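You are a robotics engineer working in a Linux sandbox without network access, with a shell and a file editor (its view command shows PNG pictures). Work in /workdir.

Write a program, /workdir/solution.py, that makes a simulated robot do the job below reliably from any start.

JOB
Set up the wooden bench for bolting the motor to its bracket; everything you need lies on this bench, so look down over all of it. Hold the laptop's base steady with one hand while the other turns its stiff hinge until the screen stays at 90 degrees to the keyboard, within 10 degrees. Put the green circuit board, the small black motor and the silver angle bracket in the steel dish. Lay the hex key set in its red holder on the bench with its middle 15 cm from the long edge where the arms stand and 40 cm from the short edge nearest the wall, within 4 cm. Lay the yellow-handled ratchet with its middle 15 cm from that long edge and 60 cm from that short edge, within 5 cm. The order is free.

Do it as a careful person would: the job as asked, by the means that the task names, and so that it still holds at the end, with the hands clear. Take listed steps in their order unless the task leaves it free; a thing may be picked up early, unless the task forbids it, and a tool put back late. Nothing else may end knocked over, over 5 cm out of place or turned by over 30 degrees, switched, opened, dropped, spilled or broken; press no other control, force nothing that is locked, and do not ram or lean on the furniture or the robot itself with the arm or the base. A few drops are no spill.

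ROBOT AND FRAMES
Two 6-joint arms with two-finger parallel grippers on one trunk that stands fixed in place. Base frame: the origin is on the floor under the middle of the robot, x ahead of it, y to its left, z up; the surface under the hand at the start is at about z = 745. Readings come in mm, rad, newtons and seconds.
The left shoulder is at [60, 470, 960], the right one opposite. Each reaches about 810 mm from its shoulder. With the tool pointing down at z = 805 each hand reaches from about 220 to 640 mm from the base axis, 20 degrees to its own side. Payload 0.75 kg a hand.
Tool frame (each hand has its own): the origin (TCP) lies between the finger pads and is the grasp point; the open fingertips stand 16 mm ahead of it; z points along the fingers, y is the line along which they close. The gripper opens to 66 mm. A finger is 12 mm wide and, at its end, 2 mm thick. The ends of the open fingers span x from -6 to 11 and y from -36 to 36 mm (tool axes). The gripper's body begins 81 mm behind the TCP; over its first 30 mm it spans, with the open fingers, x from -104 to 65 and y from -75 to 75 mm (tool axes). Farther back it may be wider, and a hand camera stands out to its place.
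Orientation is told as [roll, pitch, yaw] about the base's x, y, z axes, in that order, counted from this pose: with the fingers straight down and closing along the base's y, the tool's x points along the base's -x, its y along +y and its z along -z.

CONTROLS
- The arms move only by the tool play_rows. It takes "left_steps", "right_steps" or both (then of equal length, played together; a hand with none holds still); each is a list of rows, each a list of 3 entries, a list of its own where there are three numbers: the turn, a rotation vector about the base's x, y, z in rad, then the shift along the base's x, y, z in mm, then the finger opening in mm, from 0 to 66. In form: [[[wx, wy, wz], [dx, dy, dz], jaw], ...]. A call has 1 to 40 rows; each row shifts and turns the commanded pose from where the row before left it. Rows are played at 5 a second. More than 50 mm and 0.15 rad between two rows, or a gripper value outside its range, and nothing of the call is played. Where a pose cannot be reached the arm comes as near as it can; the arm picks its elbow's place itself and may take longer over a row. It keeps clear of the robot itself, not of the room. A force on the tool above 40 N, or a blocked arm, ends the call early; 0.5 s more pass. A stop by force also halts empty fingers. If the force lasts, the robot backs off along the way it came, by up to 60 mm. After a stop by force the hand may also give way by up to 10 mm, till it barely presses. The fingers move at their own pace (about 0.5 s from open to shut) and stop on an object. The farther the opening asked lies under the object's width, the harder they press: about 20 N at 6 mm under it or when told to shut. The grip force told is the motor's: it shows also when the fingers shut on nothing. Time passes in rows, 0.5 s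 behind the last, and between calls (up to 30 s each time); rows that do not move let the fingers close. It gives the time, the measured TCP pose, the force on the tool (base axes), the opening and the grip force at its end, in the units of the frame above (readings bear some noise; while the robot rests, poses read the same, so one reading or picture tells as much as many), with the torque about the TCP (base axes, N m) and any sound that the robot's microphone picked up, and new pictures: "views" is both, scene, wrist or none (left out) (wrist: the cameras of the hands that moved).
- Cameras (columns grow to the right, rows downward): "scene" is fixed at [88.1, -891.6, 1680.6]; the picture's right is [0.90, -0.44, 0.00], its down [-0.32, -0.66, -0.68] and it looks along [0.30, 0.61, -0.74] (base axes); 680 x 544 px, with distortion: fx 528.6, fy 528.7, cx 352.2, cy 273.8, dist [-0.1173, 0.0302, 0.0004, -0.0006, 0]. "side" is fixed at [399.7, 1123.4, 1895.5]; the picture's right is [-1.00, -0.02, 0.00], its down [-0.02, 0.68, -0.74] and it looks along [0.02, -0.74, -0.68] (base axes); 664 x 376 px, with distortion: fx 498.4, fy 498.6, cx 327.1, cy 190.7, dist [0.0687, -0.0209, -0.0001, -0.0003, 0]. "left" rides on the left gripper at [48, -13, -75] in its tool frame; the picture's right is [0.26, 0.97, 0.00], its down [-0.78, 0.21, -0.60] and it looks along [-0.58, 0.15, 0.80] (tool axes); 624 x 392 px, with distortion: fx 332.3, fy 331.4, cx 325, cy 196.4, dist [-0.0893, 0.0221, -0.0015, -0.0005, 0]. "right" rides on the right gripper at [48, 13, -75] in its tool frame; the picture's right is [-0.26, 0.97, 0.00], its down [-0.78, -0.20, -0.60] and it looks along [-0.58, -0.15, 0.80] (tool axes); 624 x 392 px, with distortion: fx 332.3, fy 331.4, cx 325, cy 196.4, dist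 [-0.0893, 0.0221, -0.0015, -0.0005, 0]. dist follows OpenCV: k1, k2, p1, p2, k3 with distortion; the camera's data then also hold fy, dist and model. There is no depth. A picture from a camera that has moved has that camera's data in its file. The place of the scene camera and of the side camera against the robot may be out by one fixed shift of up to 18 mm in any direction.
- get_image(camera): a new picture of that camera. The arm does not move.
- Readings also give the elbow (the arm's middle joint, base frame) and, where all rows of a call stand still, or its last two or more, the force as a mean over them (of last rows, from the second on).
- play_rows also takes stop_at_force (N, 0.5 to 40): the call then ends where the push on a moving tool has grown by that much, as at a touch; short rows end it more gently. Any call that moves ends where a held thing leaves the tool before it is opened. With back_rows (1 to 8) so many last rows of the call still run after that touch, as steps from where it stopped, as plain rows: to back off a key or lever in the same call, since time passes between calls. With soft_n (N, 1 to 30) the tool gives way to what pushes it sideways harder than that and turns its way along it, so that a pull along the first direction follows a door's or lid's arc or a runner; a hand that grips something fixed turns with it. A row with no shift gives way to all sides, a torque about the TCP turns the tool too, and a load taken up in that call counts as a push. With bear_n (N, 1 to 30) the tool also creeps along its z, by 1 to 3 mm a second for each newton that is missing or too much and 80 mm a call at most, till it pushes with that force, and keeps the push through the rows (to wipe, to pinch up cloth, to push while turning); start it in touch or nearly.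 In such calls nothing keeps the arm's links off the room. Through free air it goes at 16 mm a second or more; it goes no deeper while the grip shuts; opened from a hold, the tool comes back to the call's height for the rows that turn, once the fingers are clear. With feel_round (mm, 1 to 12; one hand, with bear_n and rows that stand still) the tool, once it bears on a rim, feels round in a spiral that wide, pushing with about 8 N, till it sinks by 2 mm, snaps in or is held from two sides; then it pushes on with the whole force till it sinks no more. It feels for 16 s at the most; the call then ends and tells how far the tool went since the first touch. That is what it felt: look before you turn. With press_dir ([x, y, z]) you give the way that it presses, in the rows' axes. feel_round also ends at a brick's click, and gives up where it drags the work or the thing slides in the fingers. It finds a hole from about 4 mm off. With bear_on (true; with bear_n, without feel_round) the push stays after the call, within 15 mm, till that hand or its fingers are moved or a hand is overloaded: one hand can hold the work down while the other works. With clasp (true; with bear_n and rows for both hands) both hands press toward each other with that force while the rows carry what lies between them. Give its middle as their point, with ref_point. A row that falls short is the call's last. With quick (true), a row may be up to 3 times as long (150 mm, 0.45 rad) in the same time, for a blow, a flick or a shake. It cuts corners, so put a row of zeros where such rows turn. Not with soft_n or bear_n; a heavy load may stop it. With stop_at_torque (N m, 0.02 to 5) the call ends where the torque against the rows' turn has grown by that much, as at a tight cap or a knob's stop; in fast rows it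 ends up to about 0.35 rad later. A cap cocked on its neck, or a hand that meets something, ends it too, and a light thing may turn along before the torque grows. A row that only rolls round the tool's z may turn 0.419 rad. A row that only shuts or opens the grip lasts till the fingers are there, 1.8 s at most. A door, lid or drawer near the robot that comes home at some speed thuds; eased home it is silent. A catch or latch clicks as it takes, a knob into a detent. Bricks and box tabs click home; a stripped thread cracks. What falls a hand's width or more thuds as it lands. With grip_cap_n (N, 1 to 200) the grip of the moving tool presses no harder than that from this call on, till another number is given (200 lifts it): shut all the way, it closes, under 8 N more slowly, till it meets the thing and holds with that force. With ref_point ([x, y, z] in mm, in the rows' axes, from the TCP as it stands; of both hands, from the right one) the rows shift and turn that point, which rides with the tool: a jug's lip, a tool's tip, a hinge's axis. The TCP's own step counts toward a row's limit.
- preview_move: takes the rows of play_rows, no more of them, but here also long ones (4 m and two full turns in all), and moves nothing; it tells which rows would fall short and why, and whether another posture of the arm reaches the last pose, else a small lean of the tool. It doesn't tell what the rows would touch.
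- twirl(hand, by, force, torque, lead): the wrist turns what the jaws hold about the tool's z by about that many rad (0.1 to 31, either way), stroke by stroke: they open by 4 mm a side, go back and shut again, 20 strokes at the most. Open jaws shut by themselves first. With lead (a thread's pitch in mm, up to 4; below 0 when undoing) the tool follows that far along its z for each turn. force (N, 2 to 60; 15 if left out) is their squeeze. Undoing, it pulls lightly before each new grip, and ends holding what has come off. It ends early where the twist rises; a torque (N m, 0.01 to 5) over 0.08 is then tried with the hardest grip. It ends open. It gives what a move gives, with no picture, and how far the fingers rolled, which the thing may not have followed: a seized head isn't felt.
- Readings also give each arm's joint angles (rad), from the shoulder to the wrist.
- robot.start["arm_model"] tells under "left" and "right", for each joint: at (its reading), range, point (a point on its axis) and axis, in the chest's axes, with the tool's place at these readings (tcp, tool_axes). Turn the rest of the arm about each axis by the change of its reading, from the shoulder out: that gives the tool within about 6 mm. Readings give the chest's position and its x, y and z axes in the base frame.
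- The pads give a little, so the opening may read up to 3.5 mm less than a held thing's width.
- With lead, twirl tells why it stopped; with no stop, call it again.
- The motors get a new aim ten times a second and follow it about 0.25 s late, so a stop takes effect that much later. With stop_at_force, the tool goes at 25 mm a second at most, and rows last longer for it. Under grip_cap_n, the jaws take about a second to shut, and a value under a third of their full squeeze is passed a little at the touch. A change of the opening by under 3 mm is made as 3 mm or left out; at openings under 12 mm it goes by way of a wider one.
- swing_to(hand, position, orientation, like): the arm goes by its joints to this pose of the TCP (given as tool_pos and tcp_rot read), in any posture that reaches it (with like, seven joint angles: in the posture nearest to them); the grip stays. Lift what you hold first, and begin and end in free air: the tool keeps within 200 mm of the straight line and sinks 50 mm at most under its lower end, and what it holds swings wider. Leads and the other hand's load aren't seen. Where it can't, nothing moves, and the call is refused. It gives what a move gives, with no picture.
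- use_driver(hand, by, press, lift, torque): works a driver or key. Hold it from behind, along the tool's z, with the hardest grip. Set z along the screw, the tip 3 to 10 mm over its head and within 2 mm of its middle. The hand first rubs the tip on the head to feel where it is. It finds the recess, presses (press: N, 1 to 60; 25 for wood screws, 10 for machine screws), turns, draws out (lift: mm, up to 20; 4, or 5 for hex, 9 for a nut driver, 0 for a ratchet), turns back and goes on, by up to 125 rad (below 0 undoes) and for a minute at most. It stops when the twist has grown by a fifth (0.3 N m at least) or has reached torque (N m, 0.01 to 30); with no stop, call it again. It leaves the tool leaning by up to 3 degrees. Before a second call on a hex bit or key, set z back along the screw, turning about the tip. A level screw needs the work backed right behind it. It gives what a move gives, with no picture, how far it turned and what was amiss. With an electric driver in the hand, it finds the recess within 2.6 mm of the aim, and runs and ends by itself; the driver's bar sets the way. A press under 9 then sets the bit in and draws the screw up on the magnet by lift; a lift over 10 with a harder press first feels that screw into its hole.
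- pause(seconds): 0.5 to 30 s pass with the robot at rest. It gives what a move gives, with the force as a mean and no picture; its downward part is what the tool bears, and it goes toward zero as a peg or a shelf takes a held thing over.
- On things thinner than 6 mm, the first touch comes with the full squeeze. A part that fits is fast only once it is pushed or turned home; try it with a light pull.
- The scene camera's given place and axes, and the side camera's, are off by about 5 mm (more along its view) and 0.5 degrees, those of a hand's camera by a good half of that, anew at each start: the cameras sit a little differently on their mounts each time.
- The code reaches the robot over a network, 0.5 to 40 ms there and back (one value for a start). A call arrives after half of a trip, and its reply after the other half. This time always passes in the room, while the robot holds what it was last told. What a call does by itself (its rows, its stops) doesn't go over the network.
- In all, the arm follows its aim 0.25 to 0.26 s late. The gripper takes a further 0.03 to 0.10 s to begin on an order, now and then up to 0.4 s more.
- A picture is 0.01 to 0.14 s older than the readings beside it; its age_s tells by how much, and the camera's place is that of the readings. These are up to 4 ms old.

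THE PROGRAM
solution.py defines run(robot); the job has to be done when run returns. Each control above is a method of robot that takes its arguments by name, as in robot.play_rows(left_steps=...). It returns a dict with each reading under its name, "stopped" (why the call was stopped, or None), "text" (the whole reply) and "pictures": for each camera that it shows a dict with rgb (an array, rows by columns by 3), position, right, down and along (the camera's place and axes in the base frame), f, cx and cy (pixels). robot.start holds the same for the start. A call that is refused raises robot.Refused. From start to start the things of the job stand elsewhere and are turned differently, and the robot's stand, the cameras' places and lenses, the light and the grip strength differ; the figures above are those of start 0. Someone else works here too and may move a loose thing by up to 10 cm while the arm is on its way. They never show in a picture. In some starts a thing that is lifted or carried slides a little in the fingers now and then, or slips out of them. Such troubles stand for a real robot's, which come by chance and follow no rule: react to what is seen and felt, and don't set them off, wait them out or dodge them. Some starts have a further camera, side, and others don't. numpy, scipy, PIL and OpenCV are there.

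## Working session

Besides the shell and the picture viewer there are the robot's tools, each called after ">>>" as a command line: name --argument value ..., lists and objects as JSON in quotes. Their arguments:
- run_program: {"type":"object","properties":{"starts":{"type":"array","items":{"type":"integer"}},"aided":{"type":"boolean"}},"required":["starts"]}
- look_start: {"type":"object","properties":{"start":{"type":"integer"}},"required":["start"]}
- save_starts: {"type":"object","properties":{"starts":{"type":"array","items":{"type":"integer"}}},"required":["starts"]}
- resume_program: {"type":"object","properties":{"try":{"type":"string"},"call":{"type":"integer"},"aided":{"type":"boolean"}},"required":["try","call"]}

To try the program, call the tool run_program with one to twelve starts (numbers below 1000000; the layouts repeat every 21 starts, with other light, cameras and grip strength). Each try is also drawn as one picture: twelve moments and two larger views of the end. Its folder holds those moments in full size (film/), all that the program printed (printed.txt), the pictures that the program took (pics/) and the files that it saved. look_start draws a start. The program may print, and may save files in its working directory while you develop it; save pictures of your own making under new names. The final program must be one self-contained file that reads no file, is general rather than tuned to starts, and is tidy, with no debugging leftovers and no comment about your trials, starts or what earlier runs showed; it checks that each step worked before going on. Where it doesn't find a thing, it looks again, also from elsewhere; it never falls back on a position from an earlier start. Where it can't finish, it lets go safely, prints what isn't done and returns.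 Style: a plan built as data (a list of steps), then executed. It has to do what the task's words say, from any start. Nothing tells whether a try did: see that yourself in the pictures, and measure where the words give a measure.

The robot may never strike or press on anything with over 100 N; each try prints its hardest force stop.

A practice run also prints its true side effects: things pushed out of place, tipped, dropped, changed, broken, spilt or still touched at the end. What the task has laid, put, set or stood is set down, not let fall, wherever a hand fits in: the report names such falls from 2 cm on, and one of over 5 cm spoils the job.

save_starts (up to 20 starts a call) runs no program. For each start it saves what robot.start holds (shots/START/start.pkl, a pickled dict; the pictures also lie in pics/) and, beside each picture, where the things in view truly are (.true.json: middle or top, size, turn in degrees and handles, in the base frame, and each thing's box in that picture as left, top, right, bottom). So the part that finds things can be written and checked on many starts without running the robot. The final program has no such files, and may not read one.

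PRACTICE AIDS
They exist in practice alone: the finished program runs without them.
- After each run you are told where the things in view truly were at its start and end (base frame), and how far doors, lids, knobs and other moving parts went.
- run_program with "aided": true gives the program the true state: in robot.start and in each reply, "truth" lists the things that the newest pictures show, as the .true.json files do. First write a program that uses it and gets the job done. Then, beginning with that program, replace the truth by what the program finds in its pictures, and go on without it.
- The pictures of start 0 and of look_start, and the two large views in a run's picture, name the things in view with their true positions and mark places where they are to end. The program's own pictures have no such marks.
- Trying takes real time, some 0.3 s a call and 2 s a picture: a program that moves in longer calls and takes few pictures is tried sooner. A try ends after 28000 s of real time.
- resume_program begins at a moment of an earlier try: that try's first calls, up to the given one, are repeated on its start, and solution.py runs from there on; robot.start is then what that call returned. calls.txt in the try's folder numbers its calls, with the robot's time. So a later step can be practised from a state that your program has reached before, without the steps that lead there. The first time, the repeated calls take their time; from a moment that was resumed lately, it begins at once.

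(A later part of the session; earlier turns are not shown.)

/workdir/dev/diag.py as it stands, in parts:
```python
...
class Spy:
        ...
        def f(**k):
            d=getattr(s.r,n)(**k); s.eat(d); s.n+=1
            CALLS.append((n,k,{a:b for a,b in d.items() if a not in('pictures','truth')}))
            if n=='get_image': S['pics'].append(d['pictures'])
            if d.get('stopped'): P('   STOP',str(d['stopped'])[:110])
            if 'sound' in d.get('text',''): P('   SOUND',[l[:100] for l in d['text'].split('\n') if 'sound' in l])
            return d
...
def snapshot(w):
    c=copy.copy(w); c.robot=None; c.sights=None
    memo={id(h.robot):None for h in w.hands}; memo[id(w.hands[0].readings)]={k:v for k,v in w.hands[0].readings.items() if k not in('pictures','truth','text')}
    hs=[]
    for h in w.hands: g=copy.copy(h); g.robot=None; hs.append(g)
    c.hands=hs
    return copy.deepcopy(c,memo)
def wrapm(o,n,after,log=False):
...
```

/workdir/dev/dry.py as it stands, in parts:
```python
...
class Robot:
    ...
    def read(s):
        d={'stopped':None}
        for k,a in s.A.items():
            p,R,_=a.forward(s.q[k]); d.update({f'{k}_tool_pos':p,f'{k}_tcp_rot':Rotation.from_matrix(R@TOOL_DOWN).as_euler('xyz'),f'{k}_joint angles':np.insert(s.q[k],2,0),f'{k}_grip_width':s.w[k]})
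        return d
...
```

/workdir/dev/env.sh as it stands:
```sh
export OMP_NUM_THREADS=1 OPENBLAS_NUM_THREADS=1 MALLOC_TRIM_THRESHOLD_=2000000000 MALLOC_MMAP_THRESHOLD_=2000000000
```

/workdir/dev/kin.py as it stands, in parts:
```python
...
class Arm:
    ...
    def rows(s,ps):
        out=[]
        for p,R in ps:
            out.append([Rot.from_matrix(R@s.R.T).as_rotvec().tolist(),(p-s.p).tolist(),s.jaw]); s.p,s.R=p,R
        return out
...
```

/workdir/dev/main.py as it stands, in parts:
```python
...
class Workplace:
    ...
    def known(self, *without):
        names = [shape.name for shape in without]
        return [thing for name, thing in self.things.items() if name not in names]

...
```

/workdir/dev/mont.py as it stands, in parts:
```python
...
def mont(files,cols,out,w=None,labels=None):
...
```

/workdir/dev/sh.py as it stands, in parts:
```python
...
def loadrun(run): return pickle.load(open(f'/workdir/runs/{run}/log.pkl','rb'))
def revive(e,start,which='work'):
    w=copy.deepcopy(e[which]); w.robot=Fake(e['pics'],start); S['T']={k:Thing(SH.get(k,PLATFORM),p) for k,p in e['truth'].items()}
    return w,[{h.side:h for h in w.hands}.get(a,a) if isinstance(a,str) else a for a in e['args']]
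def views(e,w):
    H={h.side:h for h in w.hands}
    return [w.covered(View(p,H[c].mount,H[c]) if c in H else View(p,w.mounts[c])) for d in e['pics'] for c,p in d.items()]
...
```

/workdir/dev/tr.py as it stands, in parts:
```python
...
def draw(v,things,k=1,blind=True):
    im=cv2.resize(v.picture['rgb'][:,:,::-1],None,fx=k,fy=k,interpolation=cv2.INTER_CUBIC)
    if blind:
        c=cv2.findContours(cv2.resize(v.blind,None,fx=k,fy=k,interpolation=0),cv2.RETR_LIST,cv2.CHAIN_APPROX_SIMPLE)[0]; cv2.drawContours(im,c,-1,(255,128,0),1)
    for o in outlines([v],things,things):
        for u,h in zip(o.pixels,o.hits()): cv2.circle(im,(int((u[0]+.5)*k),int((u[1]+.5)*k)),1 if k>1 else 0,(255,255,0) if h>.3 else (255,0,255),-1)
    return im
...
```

```bash
cd /workdir/runs; cut -c1-190 020_start38/log.txt | sed 's/J\[.*B\[[^]]*\]//' | head -130
```

```text
[4 11s] furniture 2 ben:-3,2,-0° lap:-2,2,1°,lid130/130
[6 37s]   calibrate l 0.74  [ 4.7  1.8 -5.5] ben:-3,2,0° lap:-5,3,1°,lid129/130
[9 45s]   calibrate r 0.66  [0.  2.3 1.1] ben:-2,0,-0° lap:-4,3,1°,lid129/130
[9 45s] loose 4 dis:-3,1,0° key:-0,0,-1° boa:-2,0,0° rat:-4,3,-1° mot:-3,1,-6° bra:-2,1,1°
[9 45s] lid holder right [571.  47. 776.] lean 50 spot [-103.3  210.     0. ] lean 80
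[9 45s] !! turn the laptop's screen to 90 degrees: something lies in the laptop's way
[9 45s] lid holder right [571.  47. 776.] lean 50 spot [-103.3  210.     0. ] lean 80
[9 45s] !! turn the laptop's screen to 90 degrees: something lies in the laptop's way
[9 45s] move circuit board left final lean 27 roll 0 [338. 402.   4.] 315
[12 76s]   inspect l boa:-1,-1,-0° m 1.41 s 0.82 
[14 81s]   inspect l boa:-0,0,1° m 1.29 s 0.63 
[14 81s] !! put the circuit board in the dish: the circuit board lies otherwise than planned
[14 81s] move circuit board left final lean 27 roll 0 [333. 403.   4.] 315
[16 91s]   inspect l boa:-0,1,0° m 1.46 s 0.80 
[18 96s]   inspect l boa:-0,1,0° m 1.41 s 0.74 
[22 103s] !! put the circuit board in the dish: the fingers have missed the circuit board: they are 0 mm apart
[23 105s]   let go left [325. 188. 785.] 12.0
[24 107s] move circuit board left final lean 27 roll 0 [333. 404.   4.] 315
[26 115s]   inspect l boa:-1,1,0° m 1.48 s 0.85 
[28 119s]   inspect l boa:-1,1,-0° m 1.42 s 0.72 
[32 126s] !! put the circuit board in the dish: the fingers have missed the circuit board: they are 0 mm apart
[33 128s]   let go left [326. 187. 785.] 12.0
[34 130s] move circuit board left final lean 27 roll 0 [333. 404.   4.] 315
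[36 139s]   inspect l boa:-0,1,-0° m 1.45 s 0.81 
[38 142s]   inspect l boa:-0,1,-0° m 1.42 s 0.72 
[42 149s] !! put the circuit board in the dish: the fingers have missed the circuit board: they are 0 mm apart
[43 151s]   let go left [326. 187. 786.] 12.0
[44 153s] move circuit board left final lean 27 roll 0 [333. 403.   4.] 315
[46 161s]   inspect l boa:-0,1,-0° m 1.51 s 0.87 
[48 165s]   inspect l boa:-1,1,-0° m 1.40 s 0.76 
[52 172s] !! put the circuit board in the dish: the fingers have missed the circuit board: they are 0 mm apart
[53 173s]   let go left [325. 186. 786.] 12.0
[54 175s] move circuit board left final lean 27 roll 0 [333. 403.   4.] 315
[56 184s]   inspect l boa:-1,1,-0° m 1.47 s 0.83 
[58 188s]   inspect l boa:-1,1,-0° m 1.38 s 0.71 
[62 195s] !! put the circuit board in the dish: the fingers have missed the circuit board: they are 0 mm apart
[63 197s]   let go left [325. 187. 785.] 12.0
[64 199s] move circuit board left relay lean 14 roll 0 [340.  25.   0.] 240
[66 212s]   inspect l boa:-2,1,-0° m 1.38 s 0.87 
[68 216s]   inspect l boa:-2,1,-0° m 1.45 s 0.79 
[73 226s]  took w 29.0 off [ 2.9 -4.8  1.4]
[83 247s]   inspect l boa:-1,-0,-1° m 1.42 s 0.88 
[83 247s]  put ([337.0, 26.0, 754.0], -118.0, 0, [745.0, 763.0])
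[83 247s] move circuit board left final lean 27 roll 0 [335. 403.   4.] 315
[85 261s]   inspect l boa:-1,-0,-1° m 1.49 s 0.81 
[87 265s]   inspect l boa:-1,-0,-1° m 1.43 s 0.71 
[92 275s]  took w 29.0 off [ 0.2  2.2 -0.6]
[94 312s]   inspect l dis:-5,1,0° m 0.77 s 0.59 
[102 326s]   inspect l dis:-8,1,0° m 0.89 s 0.45 
[102 326s]  put ([347.0, 399.0, 760.0], -46.0, 4, [749.0, 770.0])
[102 326s] !! put the motor in the dish: no way to reach the motor and its place
[103 329s]   let go left [325. 416. 863.] 65.9
[109 347s]   calibrate l 0.66  [ 4.7  1.2 -4.4] ben:-2,1,-0° lap:-4,4,1°,lid130/130
[112 356s]   calibrate r 0.61  [-0.6  2.3  1.1] ben:-0,-0,-0° lap:-3,4,1°,lid130/130
[112 356s] loose 4 mot:1,1,-2°
[112 356s] !! put the motor in the dish: no way to reach the motor and its place
[117 369s]   calibrate l 0.68  [ 4.7  1.2 -4.4] ben:-0,-0,-0° lap:-3,4,1°,lid130/130
[120 378s]   calibrate r 0.60  [0.  2.3 0. ] ben:-0,0,-0° lap:-3,4,1°,lid130/130
[120 378s] loose 4 mot:-0,1,-4°
[120 378s] move angle bracket left final lean 40 roll 0 [342. 403.  22.] 315
[123 390s]   inspect l bra:-1,0,-0° m 1.42 s 0.65 
[125 394s]   inspect l bra:-1,-0,-0° m 1.11 s 0.68 
[130 404s]  took w 2.1 off [-0.8 -0.3 -1.1]
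[133 445s]   inspect l dis:132,3,0°!! m 0.37 s 0.03 
[134 448s]    STOP stopped in row 7 (left hand): the force on the tool passed its limit at 40 N (the readings are from after the 
[135 451s]    STOP stopped in row 7 (left hand): the force on the tool passed its limit at 40 N (the readings are from after the 
[145 505s]   inspect l bra:-1,-0,-0° m 1.45 s 0.83 
[145 505s]  put ([484.0, 109.0, 760.0], -7.0, 0, [745.0, 775.0])
[145 505s] !! put the angle bracket in the dish: the left hand was stopped: stopped in row 7 (left hand): the force on the tool passed its limit at 40 N (the readings are from after the stop
[145 505s] !! put the angle bracket in the dish: no way to reach the angle bracket and its place
[150 516s]   calibrate l 0.39  [ 4.7  1.2 -4.4] ben:-1,1,-0° lap:-41,24,7°,lid130/50!!
[153 525s]   calibrate r 0.49  [0.  2.3 0. ] ben:-0,1,-0° lap:-41,24,7°,lid130/50!!
[153 525s] loose 4 bra:-1,1,2°
[153 525s] !! put the angle bracket in the dish: no way to reach the angle bracket and its place
[158 540s]   calibrate l 0.40  [ 4.7  1.2 -4.4] ben:-0,1,-0° lap:-41,24,7°,lid130/50!!
[161 548s]   calibrate r 0.48  [0.  2.3 0. ] ben:-0,1,-0° lap:-41,24,7°,lid130/50!!
[161 548s] loose 4 bra:-1,1,2°
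[161 548s] lid holder right [573.  49. 776.] lean 50 spot [-103.3  210.     0. ] lean 80
[161 548s] !! turn the laptop's screen to 90 degrees: something lies in the laptop's way
[161 548s] lid holder right [573.  49. 776.] lean 50 spot [-103.3  210.     0. ] lean 80
[161 548s] !! turn the laptop's screen to 90 degrees: something lies in the laptop's way
[161 548s] move hex key set left final lean 14 roll 0 [353. 143.   0.] 270
[164 579s]   inspect l key:-2,1,-0° m 1.13 s 0.56 
[166 582s]   inspect l key:-1,1,0° m 1.07 s 0.54 
[171 591s]  took w 35.7 off [ 0.1 -0.8  0.1]
[181 616s]   inspect l key:-0,2,-0° m 1.30 s 0.73 
[181 616s]  put ([355.0, 142.0, 759.0], 90.0, 0, [745.0, 773.0])
[181 616s] move ratchet right final lean 24 roll 23 [507.  14.   0.] 345
[184 631s]   inspect r rat:-3,1,-1° m 0.85 s 0.52 
[186 637s]   inspect r rat:-3,1,-1° m 0.79 s 0.46 
[191 649s]    STOP stopped in row 8 (right hand): the held thing left the tool; the commanded pose is now the measured one
[191 649s] !! lay the ratchet at its place: what the right hand held has slipped
[192 650s]   let go right [ 616. -130.  802.] 12.0
[199 664s]   calibrate l 0.54  [ 4.7  1.2 -4.4] ben:-1,1,-0° lap:-40,24,7°,lid130/50!!
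[202 673s]   calibrate r 0.41  [0.  2.3 0. ] ben:-1,1,-0° lap:-40,24,7°,lid130/50!!
[202 673s] loose 4 rat:-2,1,-1°
[202 673s] move ratchet right final lean 29 roll 11 [506. -11.   0.] 60
[204 686s]   inspect r rat:-3,1,0° m 0.61 s 0.56 
[206 692s]   inspect r rat:-3,1,0° m 0.66 s 0.52 
[212 705s]  took w 22.7 off [0.1 2.1 1.8]
[221 722s]   inspect r rat:-2,-5,-0° m 0.93 s 0.53 
[221 722s]  put ([502.0, -5.0, 761.0], 66.0, 0, [745.0, 777.0])
[224 732s]  measure lap:-2,4,0°,lid50/50
[226 732s]  measure key:-0,0,0°
[228 732s]  measure rat:-1,0,-0°
[228 732s] !! turn the laptop's screen to 90 degrees: no way to reach the laptop with both hands
[228 732s] !! turn the laptop's screen to 90 degrees: no way to reach the laptop with both hands
[228 732s] move motor left final lean 27 roll 0 [451. 373.   4.] 585
[230 776s]   inspect l mot:0,-1,-0° m 0.88 s 0.45 
[232 780s]   inspect l mot:1,-0,-1° m 0.92 s 0.36 
[238 791s]  took w 33.6 off [-0.4 -1.6  0.6]
[240 798s]   inspect l dis:-11,2,0° m 1.08 s 0.56 
[242 801s]   inspect l dis:-6,2,0° m 0.61 s 0.29 
[250 817s]   inspect l dis:-4,1,0° m 0.91 s 0.26 
[250 817s]  put ([314.0, 375.0, 781.0], 134.0, 4, [751.0, 811.0])
[250 817s] move angle bracket left final lean 27 roll 0 [341. 412.  22.] 585
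[252 821s]   inspect l bra:1,0,1° m 1.39 s 0.59 
[254 825s]   inspect l bra:1,-0,1° m 1.28 s 0.69 
[259 835s]  took w 2.1 off [ 0.2 -1.3  1. ]
[261 845s]   inspect l dis:-4,-1,0° m 0.68 s 0.44 
[269 858s]   inspect l dis:-4,-0,0° m 1.07 s 0.35 
[269 858s]  put ([340.0, 409.0, 784.0], -136.0, 4, [767.0, 800.0])
[269 858s] !! turn the laptop's screen to 90 degrees: no way to reach the laptop with both hands
[269 858s] !! turn the laptop's screen to 90 degrees: no way to reach the laptop with both hands
[272 874s]  measure lap:1,4,0°,lid50/50
[274 874s]  measure key:0,0,1°
[276 874s]  measure rat:-0,1,-0°
[276 874s] !! turn the laptop's screen to 90 degrees: no way to reach the laptop with both hands
[276 874s] !! turn the laptop's screen to 90 degrees: no way to reach the laptop with both hands
[276 874s] !! turn the laptop's screen to 90 degrees: no way to reach the laptop with both hands
```

```bash
cd /workdir/dev; . ./env.sh; cat > r2.py <<'E'
from sh import *
L,C,st=loadrun(sys.argv[1])
for spec in sys.argv[2:]:
  s,a,b=spec.split(':')
  for i in range(int(a)-1,int(b)):
    n,k,d=C[i]; rows=k.get(s+'_steps')
    if n=='get_image': continue
    print(i+1,[a for a in k][1:],rows and (len(rows),rows[0][2],np.sum([r[1] for r in rows],0)),d.get(s+'_tool_pos'),d.get(s+'_joint angles'),d.get(s+'_grip_width'),d.get(s+'_force'),(d.get('stopped') or '')[:50],[l[:200] for l in d['text'].split('\n') if 'sound' in l or 'short' in l or 'reach' in l])
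E
python3 r2.py 020_start38 left:15:26 left:131:137; python3 r2.py 020_start17 right:158:166 right:195:203; python3 -c "
import pickle,sys; sys.path.insert(0,'.')
from sh import *
try: L,C,st=loadrun('020_start79'); print(len(L),len(C))
except Exception as e: print(repr(e))"
```

```text
15 [] (5, 66.0, array([-46.6,  -3.8,  63.5])) [317.8, 181.6, 854.9] [1.086, 0.302, 0.0, 1.988, -0.623, 0.935, -1.222] 65.9 [7.6, -11.9, -7.3]  []
17 [] (8, 56.0, array([ -7.3,  -2.7, -61.7])) [311.4, 177.4, 805.2] [1.101, 0.407, 0.0, 2.035, -0.703, 0.789, -1.103] 56.1 [0.8, -1.0, 5.4]  []
19 [] (6, 56.0, array([ 14.4,  -1.1, -17.5])) [321.8, 179.1, 786.6] [1.072, 0.464, 0.0, 2.019, -0.735, 0.747, -1.089] 56.1 [-6.9, 9.1, 6.5]  []
20 [] (6, 56.0, array([ -1. ,  13.3, -18.5])) [323.0, 179.4, 784.2] [1.07, 0.471, 0.0, 2.019, -0.745, 0.742, -1.08] 56.1 [-1.4, 2.0, 6.6]  ["left hand out of reach, approached as far as the arm can: row 3 (row 3: the arm would meet the robot's body; short by 8.0 mm and 0.017 rad)"]
21 [] (6, 56.0, array([  4.8,   7. , -19.2])) [323.0, 179.5, 784.0] [1.07, 0.471, 0.0, 2.019, -0.745, 0.742, -1.08] 56.1 [-1.7, 1.1, 6.7]  ["left hand out of reach, approached as far as the arm can: row 2 (row 2: the arm would meet the robot's body; short by 5.0 mm and 0.0 rad)"]
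22 [] (3, 0.0, array([0., 0., 0.])) [322.1, 180.5, 782.4] [1.07, 0.476, 0.0, 2.019, -0.737, 0.744, -1.082] 0.0 [-1.3, 1.2, 3.3]  []
23 [] (3, 12.0, array([0., 0., 0.])) [322.1, 180.7, 782.5] [1.07, 0.476, 0.0, 2.019, -0.737, 0.745, -1.084] 12.0 [-1.5, 3.0, -1.0]  []
24 [] (7, 12.0, array([-11.5, -18.2,  50.2])) [309.8, 167.6, 817.7] [1.119, 0.4, 0.0, 1.988, -0.663, 0.85, -1.134] 12.0 [0.8, 0.8, -10.8]  []
25 [] (5, 66.0, array([ 5.9, 21.8, 32.2])) [317.8, 183.0, 853.1] [1.082, 0.293, 0.0, 2.007, -0.632, 0.908, -1.236] 65.5 [6.3, -12.8, -8.0]  []
131 [] (40, 0.0, array([-199.2,  224.7,   94.8])) [281.8, 345.1, 924.0] [0.171, -0.407, 0.0, 2.548, 0.628, 0.819, 1.155] 2.1 [-0.3, 0.2, 6.2]  []
132 [] (11, 0.0, array([ 69. ,  65.5, -55.8])) [352.2, 412.3, 869.1] [-0.19, -0.084, 0.0, 2.602, 1.272, 0.627, 1.058] 2.1 [0.3, 2.4, 6.6]  []
134 [] (9, 0.0, array([143. ,   9.8, -14.3])) [451.7, 423.5, 864.4] [-0.145, 0.169, 0.0, 2.267, 1.194, 0.583, 1.148] 2.1 [13.8, 0.8, -7.6] stopped in row 7 (left hand): the force on the too []
135 [] (7, 0.0, array([ 38.3,  -2.9, -16.4])) [485.5, 427.8, 866.7] [-0.134, 0.232, 0.0, 2.162, 1.183, 0.564, 1.164] 2.1 [-4.1, 1.6, 6.2] stopped in row 7 (left hand): the force on the too []
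136 [] (40, 0.0, array([ -64.2, -330.5,  -56. ])) [421.8, 102.1, 811.5] [0.939, 0.627, 0.0, 1.574, -0.559, 0.784, -0.831] 2.1 [-8.6, 13.2, 3.0]  []
137 [] (11, 0.0, array([57.4, 23.7,  5.9])) [475.6, 124.6, 799.5] [0.853, 0.642, 0.0, 1.702, -1.072, 0.515, -1.552] 2.1 [9.1, -12.2, -8.5]  []
158 [] (6, 52.0, array([ 13.5,  -1.7, -16.1])) [598.3, -127.3, 785.1] [0.663, 1.014, 0.0, 0.918, -0.41, 0.885, 1.496] 52.0 [-16.0, -12.3, 5.5]  []
159 [] (5, 52.0, array([  5. ,  -2.2, -12.4])) [603.2, -129.3, 772.1] [0.658, 1.059, 0.0, 0.867, -0.408, 0.901, 1.482] 52.0 [-23.3, -17.7, 5.5]  []
160 [] (4, 52.0, array([ 7. ,  2. , -5.8])) [608.9, -127.7, 767.0] [0.654, 1.089, 0.0, 0.831, -0.41, 0.895, 1.48] 52.0 [-20.3, -14.9, 7.4]  []
161 [] (3, 0.0, array([0., 0., 0.])) [609.9, -127.3, 767.2] [0.653, 1.091, 0.0, 0.826, -0.41, 0.894, 1.485] 22.6 [-26.4, -19.2, 8.0]  []
162 [] (8, 0.0, array([ 2.6,  1.9, 62.1])) [607.0, -130.0, 790.0] [0.653, 1.058, 0.0, 0.805, -0.384, 0.976, 1.438] 22.4 [7.3, 5.7, -12.2]  []
163 [] (5, 0.0, array([ 1. ,  0.8, 13.2])) [608.0, -129.0, 796.5] [0.653, 1.044, 0.0, 0.815, -0.384, 0.967, 1.443] 22.4 [-9.8, -8.9, -0.7] stopped in row 4 (right hand): the force on the to []
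164 ['bear_n', 'press_dir'] (15, 0.0, array([0., 0., 0.])) [608.8, -127.7, 767.0] [0.654, 1.094, 0.0, 0.815, -0.403, 0.913, 1.477] 22.4 [-17.7, -12.2, 11.4]  []
165 ['bear_n', 'press_dir'] (15, 0.0, array([0., 0., 0.])) [609.2, -127.6, 767.0] [0.654, 1.096, 0.0, 0.813, -0.403, 0.911, 1.478] 22.4 [-2.5, -0.5, 9.0]  []
166 [] (3, 34.4, array([0., 0., 0.])) [609.1, -127.8, 765.1] [0.653, 1.1, 0.0, 0.813, -0.405, 0.908, 1.471] 34.5 [-4.5, -0.8, 5.5]  []
195 [] (6, 52.0, array([ 13.3,  -8. , -15.5])) [593.3, -125.3, 778.4] [0.749, 1.103, 0.0, 0.826, -0.695, 1.035, 1.564] 51.5 [6.3, 6.9, 3.2]  []
196 [] (5, 52.0, array([  3.9,  -4.8, -12.2])) [595.4, -130.0, 764.6] [0.738, 1.145, 0.0, 0.782, -0.681, 1.052, 1.557] 51.5 [-19.6, -17.9, 5.7]  []
197 [] (5, 52.0, array([ 9. ,  1.9, -3. ])) [605.3, -128.1, 761.5] [0.731, 1.173, 0.0, 0.74, -0.691, 1.031, 1.538] 51.5 [5.3, 7.1, 3.2]  []
198 [] (3, 0.0, array([0., 0., 0.])) [605.9, -128.6, 761.7] [0.73, 1.176, 0.0, 0.737, -0.693, 1.037, 1.536] 22.4 [-21.4, -21.1, 5.8]  []
199 [] (7, 0.0, array([-1.3, -0.7, 54.6])) [598.6, -134.9, 781.4] [0.73, 1.126, 0.0, 0.757, -0.663, 1.1, 1.489] 22.3 [14.5, 12.2, -13.0]  []
200 [] (6, 0.0, array([11.4, 10. , 27.7])) [603.1, -129.4, 795.4] [0.73, 1.103, 0.0, 0.761, -0.663, 1.08, 1.482] 22.3 [-10.7, -11.1, 1.3] stopped in row 4 (right hand): the force on the to []
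201 ['bear_n', 'press_dir'] (15, 0.0, array([0., 0., 0.])) [601.3, -128.8, 762.2] [0.733, 1.162, 0.0, 0.754, -0.679, 1.04, 1.525] 22.3 [-14.6, -11.2, 9.7]  []
202 ['bear_n', 'press_dir'] (15, 0.0, array([0., 0., 0.])) [601.8, -128.7, 762.1] [0.733, 1.164, 0.0, 0.752, -0.682, 1.04, 1.527] 22.3 [-22.0, -17.3, 9.7]  []
203 [] (3, 34.3, array([0., 0., 0.])) [602.4, -129.4, 758.9] [0.731, 1.169, 0.0, 0.75, -0.682, 1.035, 1.527] 34.2 [-13.4, -10.7, 6.5]  []
EOFError('Ran out of input')
```

```bash
cd /workdir/dev; . ./env.sh; python3 - <<'E'
s=open('/workdir/dev/diag.py').read()
s=s.replace("    c.hands=hs\n","    c.hands=hs; c.blanks=[]\n")
open('/workdir/dev/diag.py','w').write(s)
E
cat > slim.py <<'E'
from sh import *
for r in sys.argv[1:]:
    L,C,st=loadrun(r)
    for e in L: e['work'].blanks=[]; e['after'].blanks=[]
    pickle.dump((L,C,st),open(f'/workdir/runs/{r}/log.pkl','wb'))
E
rm /workdir/runs/020_start79/log.pkl; python3 slim.py 020_start17 020_start38; ls -la /workdir/runs/*/log.pkl | awk '{print $5/1e6,$9}' | sort -n | tail -5; ls /workdir/runs/020_start79/pics | grep right.png | tail -22 | tr '\n' ' '
cat > v21.py <<'E'
from sh import *
ims=[]
for run,ns in (('020_start17',(62,179,215)),('020_start38',(133,))):
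    L,C,st=loadrun(run)
    for n in ns:
        e=[e for e in L if e['n']==n][-1]; w,_=revive(e,st,'work')
        ims.append(draw(views(e,w)[0],w.known(),2))
fs=sorted(glob.glob('/workdir/runs/020_start79/pics/*right.png'))
mont(ims+[f for f in fs if int(f.split('/')[-1][:3]) in (131,133)],3,'m.png',624)
E
python3 v21.py
```

```text
237.033 /workdir/runs/017_start8/log.pkl
242.344 /workdir/runs/017_start7/log.pkl
329.836 /workdir/runs/018_start79/log.pkl
346.572 /workdir/runs/018_start27/log.pkl
1404.44 /workdir/runs/017_start6/log.pkl
026_right.png 066_right.png 068_right.png 084_right.png 155_right.png 157_right.png 165_right.png 168_right.png 170_right.png 178_right.png 181_right.png 183_right.png 191_right.png 194_right.png 196_right.png 204_right.png 207_right.png 209_right.png 217_right.png 220_right.png 222_right.png 237_right.png 
```

View /workdir/dev/m.png

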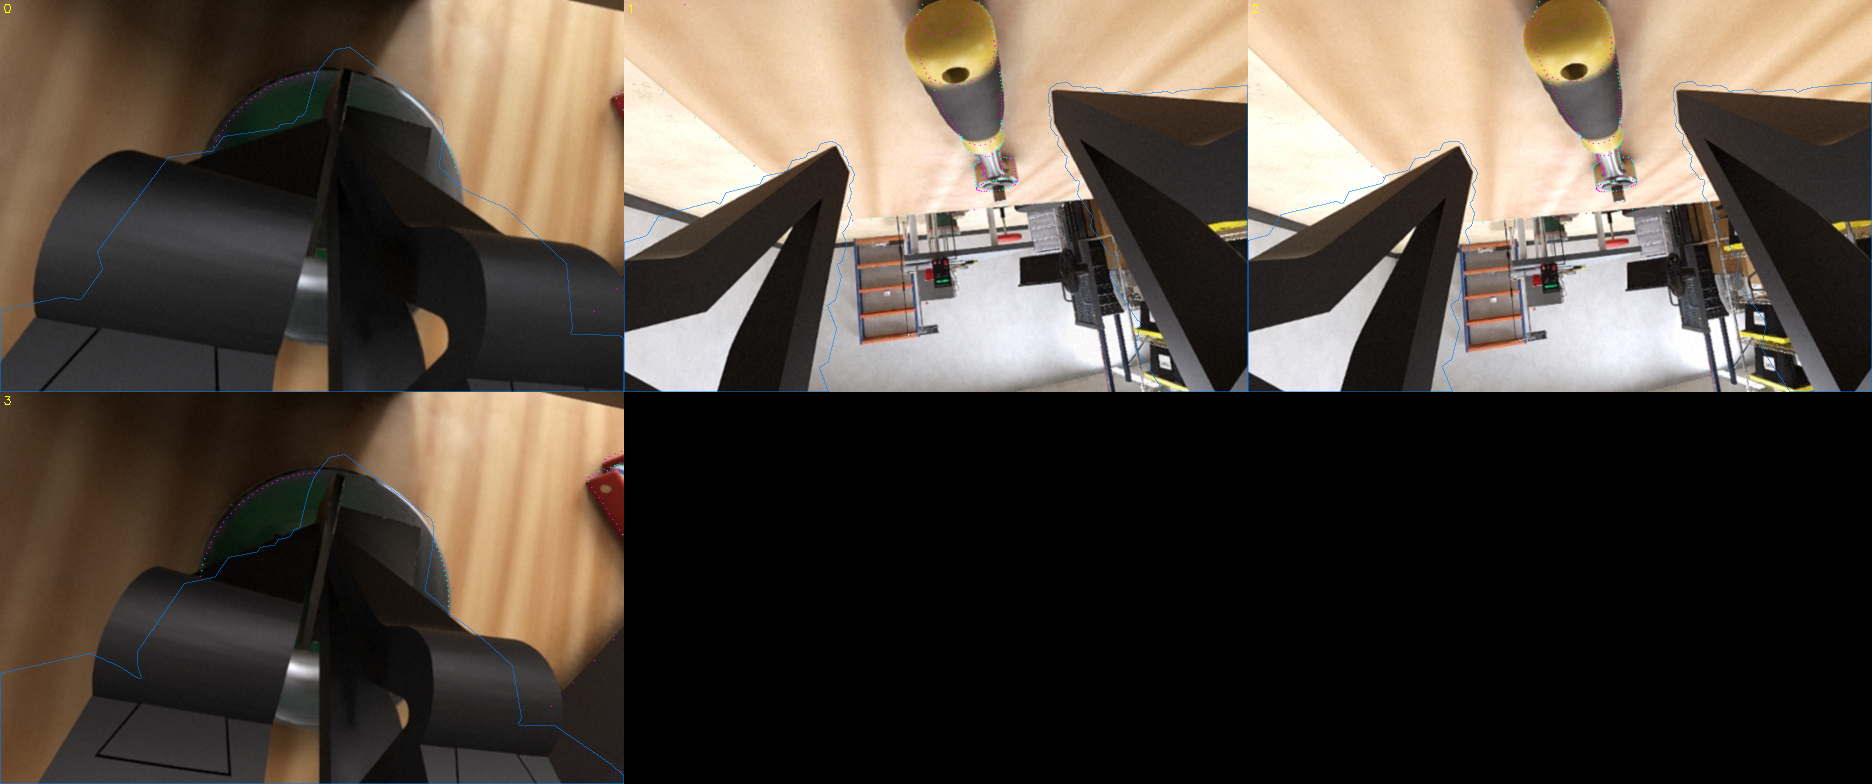

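```bash
cd /workdir && wc -l src/*.py && cat src/a_base.py src/b_shapes.py
```

```text
  122 src/a_base.py
  148 src/b_shapes.py
  400 src/c_view.py
  300 src/d_arm.py
  129 src/e_lid.py
  113 src/f_moves.py
  249 src/g_world.py
  257 src/h_skills.py
   43 src/i_plan.py
 1761 total
"""Sets up the bench: laptop screen upright, parts in the dish, tools at their places.

Lengths are in mm and angles in rad, in the robot's base frame. Things are found by
fitting simple shapes to the pictures; every move is checked against those shapes.
"""
from collections import namedtuple
from contextlib import suppress
from functools import cache, cached_property, partial
from itertools import permutations, product
from operator import itemgetter

import cv2
import numpy as np
from scipy.linalg import block_diag
from scipy.sparse.csgraph import dijkstra
from scipy.spatial import ConvexHull
from scipy.spatial.transform import Rotation

BENCH_Z = 745.0
UP = np.array([0.0, 0.0, 1.0])
TOOL_DOWN = np.diag([-1.0, 1.0, -1.0])
rad = np.radians


class Trouble(Exception):
    """A step did not work; it may be tried again."""


class Stuck(Trouble):
    """A step cannot be done as things lie; other steps may clear the way."""


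class Stopped(Trouble):
    """A move was ended early."""


class Slipped(Trouble):
    """A held thing has left the fingers."""


# ------------------------------------------------------------------ geometry

def turn(vector):
    """Rotation matrices of rotation vectors, in any array shape."""
    vector = np.asarray(vector, float)
    return Rotation.from_rotvec(vector.reshape(-1, 3)).as_matrix().reshape(vector.shape + (3,))


def about(axis, angle):
    """Rotation matrices about the x (0), y (1) or z (2) axis."""
    angle = np.asarray(angle, float)
    i, j = (axis + 1) % 3, (axis + 2) % 3
    out = np.zeros(angle.shape + (3, 3))
    out[..., axis, axis] = 1
    out[..., i, i] = out[..., j, j] = np.cos(angle)
    out[..., j, i] = np.sin(angle)
    out[..., i, j] = -out[..., j, i]
    return out


def inverse(rot):
    return np.swapaxes(rot, -1, -2)


def rotate(rot, vector):
    return (rot @ np.asarray(vector, float)[..., None])[..., 0]


def turn_between(rot_from, rot_to):
    return Rotation.from_matrix(rot_to @ inverse(rot_from)).as_rotvec()


def length(vector):
    return np.linalg.norm(vector, axis=-1)


def heading(vector):
    return np.arctan2(vector[..., 1], vector[..., 0])


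def wrap(angle, period=2 * np.pi):
    return (angle + period / 2) % period - period / 2


def grid(*axes):
    """All combinations of the values, one combination to a row."""
    return np.array(list(product(*axes)), float).reshape(-1, len(axes))


def best_first(merit, count):
    order = np.argsort(-merit)[:count]
    return order[np.isfinite(merit[order])]


def leaning(lean, toward, spin):
    """Tool axes that point down, lean toward a heading and are spun about the fingers."""
    return about(2, toward) @ about(1, -np.asarray(lean)) @ about(2, spin) @ TOOL_DOWN


# An obstacle: a box whose faces are moved out, and whose edges are rounded, by `pad`.
Solid = namedtuple("Solid", "middle axes half pad")


def solid(low, high, origin=np.zeros(3), axes=np.eye(3), pad=0.0):
    low, high = np.array(low, float), np.array(high, float)
    return Solid(origin + axes @ (low + high) / 2, axes, (high - low) / 2, pad)


def distance(points, solids, far=120.0):
    """Distance of each point from the nearest solid, below zero inside one and at most `far`."""
    flat = np.ascontiguousarray(points.reshape(-1, 3).T, np.float32)
    nearest = np.full(flat.shape[1], far, np.float32)
    for middle, axes, half, pad in solids:
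        near = np.arange(flat.shape[1])
        for k, extent in sorted(enumerate(np.abs(axes) @ half + pad + far), reverse=True):
            near = near[np.abs(flat[k, near] - middle[k]) < extent]
        out = np.abs(axes.T @ (flat[:, near] - middle[:, None])) - half[:, None]
        gap = np.minimum(out.max(0), 0) + np.sqrt((out.clip(0) ** 2).sum(0)) - pad
        nearest[near] = np.minimum(nearest[near], gap)
    return nearest.reshape(points.shape[:-1])


# ------------------------------------------------------------------ the shapes of things

WOOD, DARK, DUSKY, METAL, MIRROR, GLOSSY, GREEN, RED, YELLOW, BLUE, WHITE, MIXED, BARE, FLOOR = range(14)
LAPTOP_HALF, DECK, LAPTOP_BALANCE = np.array([178.5, 125.0]), 19.0, -35.0
HINGE = np.array([0.0, -119.0, 23.0])
LID_LENGTH, LID_HALF_THICK = 240.0, 3.5
BENCH_HALF = np.array([325.0, 525.0])
HEAT_SINK_TOP, BRACKET_BALANCE = 17.6, np.array([0.0, 6.7, 0.0])
DISH_FLOOR, DISH_RIM = (51.0, 4.0), (70.5, 42.5)        # radius and height
X, Y, LIFT, YAW, LID = range(5)                         # the entries of a thing's pose


class Part:
    """A convex piece of a thing and the colour that it shows."""

    def __init__(self, colour, corners, on_lid=False):
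        self.colour, self.corners, self.on_lid = colour, corners, on_lid
        hull = ConvexHull(corners)
        self.planes = np.unique(hull.equations.round(4), axis=0)
        pairs = [(np.delete(hull.simplices[face], k), (face, other))
                 for face, others in enumerate(hull.neighbors) for k, other in enumerate(others)
                 if face < other and hull.equations[face, :3] @ hull.equations[other, :3] < 0.9999]
        self.edges = corners[np.array([ends for ends, _ in pairs])]
        self.edge_planes = hull.equations[np.array([faces for _, faces in pairs])]

    def edge_points(self, spacing, chosen=slice(None)):
        """Points spread along the edges, and each one's direction."""
        start, end = np.moveaxis(self.edges[chosen], 1, 0)
        counts = (length(end - start) / spacing).astype(int) + 1
        edge = np.repeat(np.arange(len(counts)), counts)
        share = (np.arange(len(edge)) - (np.cumsum(counts) - counts)[edge] + 0.5) / counts[edge]
        along = (end - start)[edge]
        return start[edge] + share[:, None] * along, along / length(along)[:, None]

    def edges_seen(self, eye):
        """Which edges are outlines or sharp creases for an eye at this place."""
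        facing = self.edge_planes[..., :3] @ eye + self.edge_planes[..., 3] > 0
        sharp = (self.edge_planes[:, 0, :3] * self.edge_planes[:, 1, :3]).sum(1) < 0.6
        return facing.any(1) & (sharp | ~facing.all(1))

    def met(self, points, eye, grown):
        """At what share of the way from the eye to each point the part is met, if at all."""
        normals = np.float32(self.planes[:, :3])
        outside = np.float32(normals @ eye + self.planes[:, 3] - grown)[:, None]
        closing = normals @ np.float32(eye - points).T + np.float32(1e-6)
        share = outside / closing
        enters = np.where(closing > 0, share, 0).max(0)
        return np.where(enters < np.where(closing < 0, share, 9).min(0), enters, np.inf)


def block(colour, xs, ys, zs, on_lid=False):
    return Part(colour, grid(xs, ys, zs), on_lid)


def rod(colour, middle, *sections, axis=2, sides=12):
    """A round piece along an axis, from its sections (radius, place along the axis)."""
    rings = [about(2, np.arange(sides) * 2 * np.pi / sides) @ [radius, 0, place]
             for radius, place in sections]
    return Part(colour, np.roll(np.vstack(rings), axis + 1, 1) + middle)


# Where a thing is taken: the point between the pads, the heading of the closing line, the width
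# there, and the height of the fingertips over the thing's foot.
Grip = namedtuple("Grip", "point closing width tips")
# A shape looks the same again after a turn by `period` degrees.
Shape = namedtuple("Shape", "name parts grips period", defaults=([], 360))

BENCH = Shape("bench", [block(WOOD, (-325, 325), (-525, 525), (-30, 0))])
PLATFORM = Shape("platform", [block(DARK, (-241.3, 176.5), (-603.3, 603.3), (28, 91))])
LAPTOP = Shape("laptop", [
    block(DARK, (-178.5, 178.5), (-125, 125), (0, DECK)),
    block(WHITE, (125, 176), (53, 116), (DECK, DECK + 0.5)),
    block(DUSKY, (-178.5, 178.5), (-4, LID_LENGTH), (-LID_HALF_THICK, LID_HALF_THICK), True),
    block(BLUE, (-168, 168), (25, 228), (-LID_HALF_THICK - 0.5, -LID_HALF_THICK), True)])
DISH = Shape("dish", [rod(METAL, 0, (50, 0), DISH_RIM, sides=36)], period=10)
BOARD = Shape("circuit board", [
    block(GREEN, (-35, 35), (-25, 25), (0, 1.6)),
    block(DARK, (-18, 12), (-15, 15), (1.6, HEAT_SINK_TOP)),
    block(GREEN, (21, 31), (-22, 22), (1.6, 12)),
    rod(MIXED, (-27, 12, 0), (4, 1.6), (4, 13), sides=8)], [Grip((-2, 0, 12), 90, 30, 8)])
MOTOR = Shape("motor", [
    block(DARK, (-17.5, 17.5), (-17.5, 17.5), (0, 36.6)),
    block(GLOSSY, (-17.5, 17.5), (-17.5, 17.5), (36.6, 37)),
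    rod(MIXED, 0, (2.5, 37), (2.5, 58), sides=6)],
    [Grip((0, 0, 24), 0, 35, 12), Grip((0, 0, 24), 90, 35, 12)], 90)
BRACKET = Shape("angle bracket", [
    block(METAL, (-25, 25), (-20, 17.5), (0, 3)),
    block(MIRROR, (-25, 25), (17.5, 20), (0, 30))], [Grip((0, 18.7, 23), 90, 2.5, 14)])
HEX_KEYS = Shape("hex key set", [
    block(RED, (-52, 52), (12, 18), (0, 27)),
    block(RED, (-52, 52), (-18, -12), (0, 27)),
    block(MIXED, (-44, 44), (-12, 12), (4, 24))], [Grip((0, 0, 16), 90, 36, 6)], 180)
RATCHET = Shape("ratchet", [
    rod(YELLOW, (0, 0, 13), (8, -99), (12.5, -92), (13, -80), axis=0),
    rod(GLOSSY, (0, 0, 13), (13, -80), (13.5, -50), (11, -19), axis=0),
    rod(YELLOW, (0, 0, 13), (11, -19), (11.5, -4), (9, 5), axis=0),
    rod(MIXED, (0, 0, 13), (7, 5), (7, 67), axis=0),
    rod(MIXED, (82, 0, 0), (16.5, 2), (16.5, 20))], [Grip((-8, 0, 13), 90, 26, 4)])


def frame(pose):
    """Origin and axes of a thing that stands at this pose, or at each of these poses."""
    return pose[..., :3] + BENCH_Z * UP, about(2, pose[..., YAW])


def on_dish(pose):
    return pose[..., LIFT] > 1


def lid_frame(laptop, angle):
    """Origin and axes of the lid: x along the hinge, y up the lid, z out of its back."""
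    origin, axes = frame(laptop)
    return origin + axes @ HINGE, axes @ about(0, angle)


class Thing:
    """A shape at a pose."""

    def __init__(self, shape, pose=(0, 0, 0, 0, 0)):
        self.shape, self.pose = shape, np.array(pose, float)

    def frame_of(self, part, pose=None):
        pose = self.pose if pose is None else pose
        return lid_frame(pose, pose[LID]) if part.on_lid else frame(pose)

    def points(self, spacing):
        """Points along all edges, in the thing's own axes."""
        return np.vstack([part.edge_points(spacing)[0] for part in self.shape.parts])

    def met(self, points, eye, grown=0.0):
        """Shares of the way from the eye to the points (columns) at which each part is met."""
        frames = [self.frame_of(part) for part in self.shape.parts]
        return np.array([part.met((points - origin) @ axes, (eye - origin) @ axes, grown)
                         for part, (origin, axes) in zip(self.shape.parts, frames)])

    def solids(self):
        if self.shape is DISH:
            return self.dish_solids()
        return [solid(part.corners.min(0), part.corners.max(0), *self.frame_of(part))
                for part in self.shape.parts]

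    def dish_solids(self):
        origin, _ = frame(self.pose)
        wall = np.subtract(DISH_RIM, DISH_FLOOR)
        return [solid((0, -15, -2), (length(wall), 15, 0), origin + about(2, angle) @ np.insert(DISH_FLOOR, 1, 0),
                      about(2, angle) @ about(1, -heading(wall))) for angle in np.arange(16) * np.pi / 8]
```

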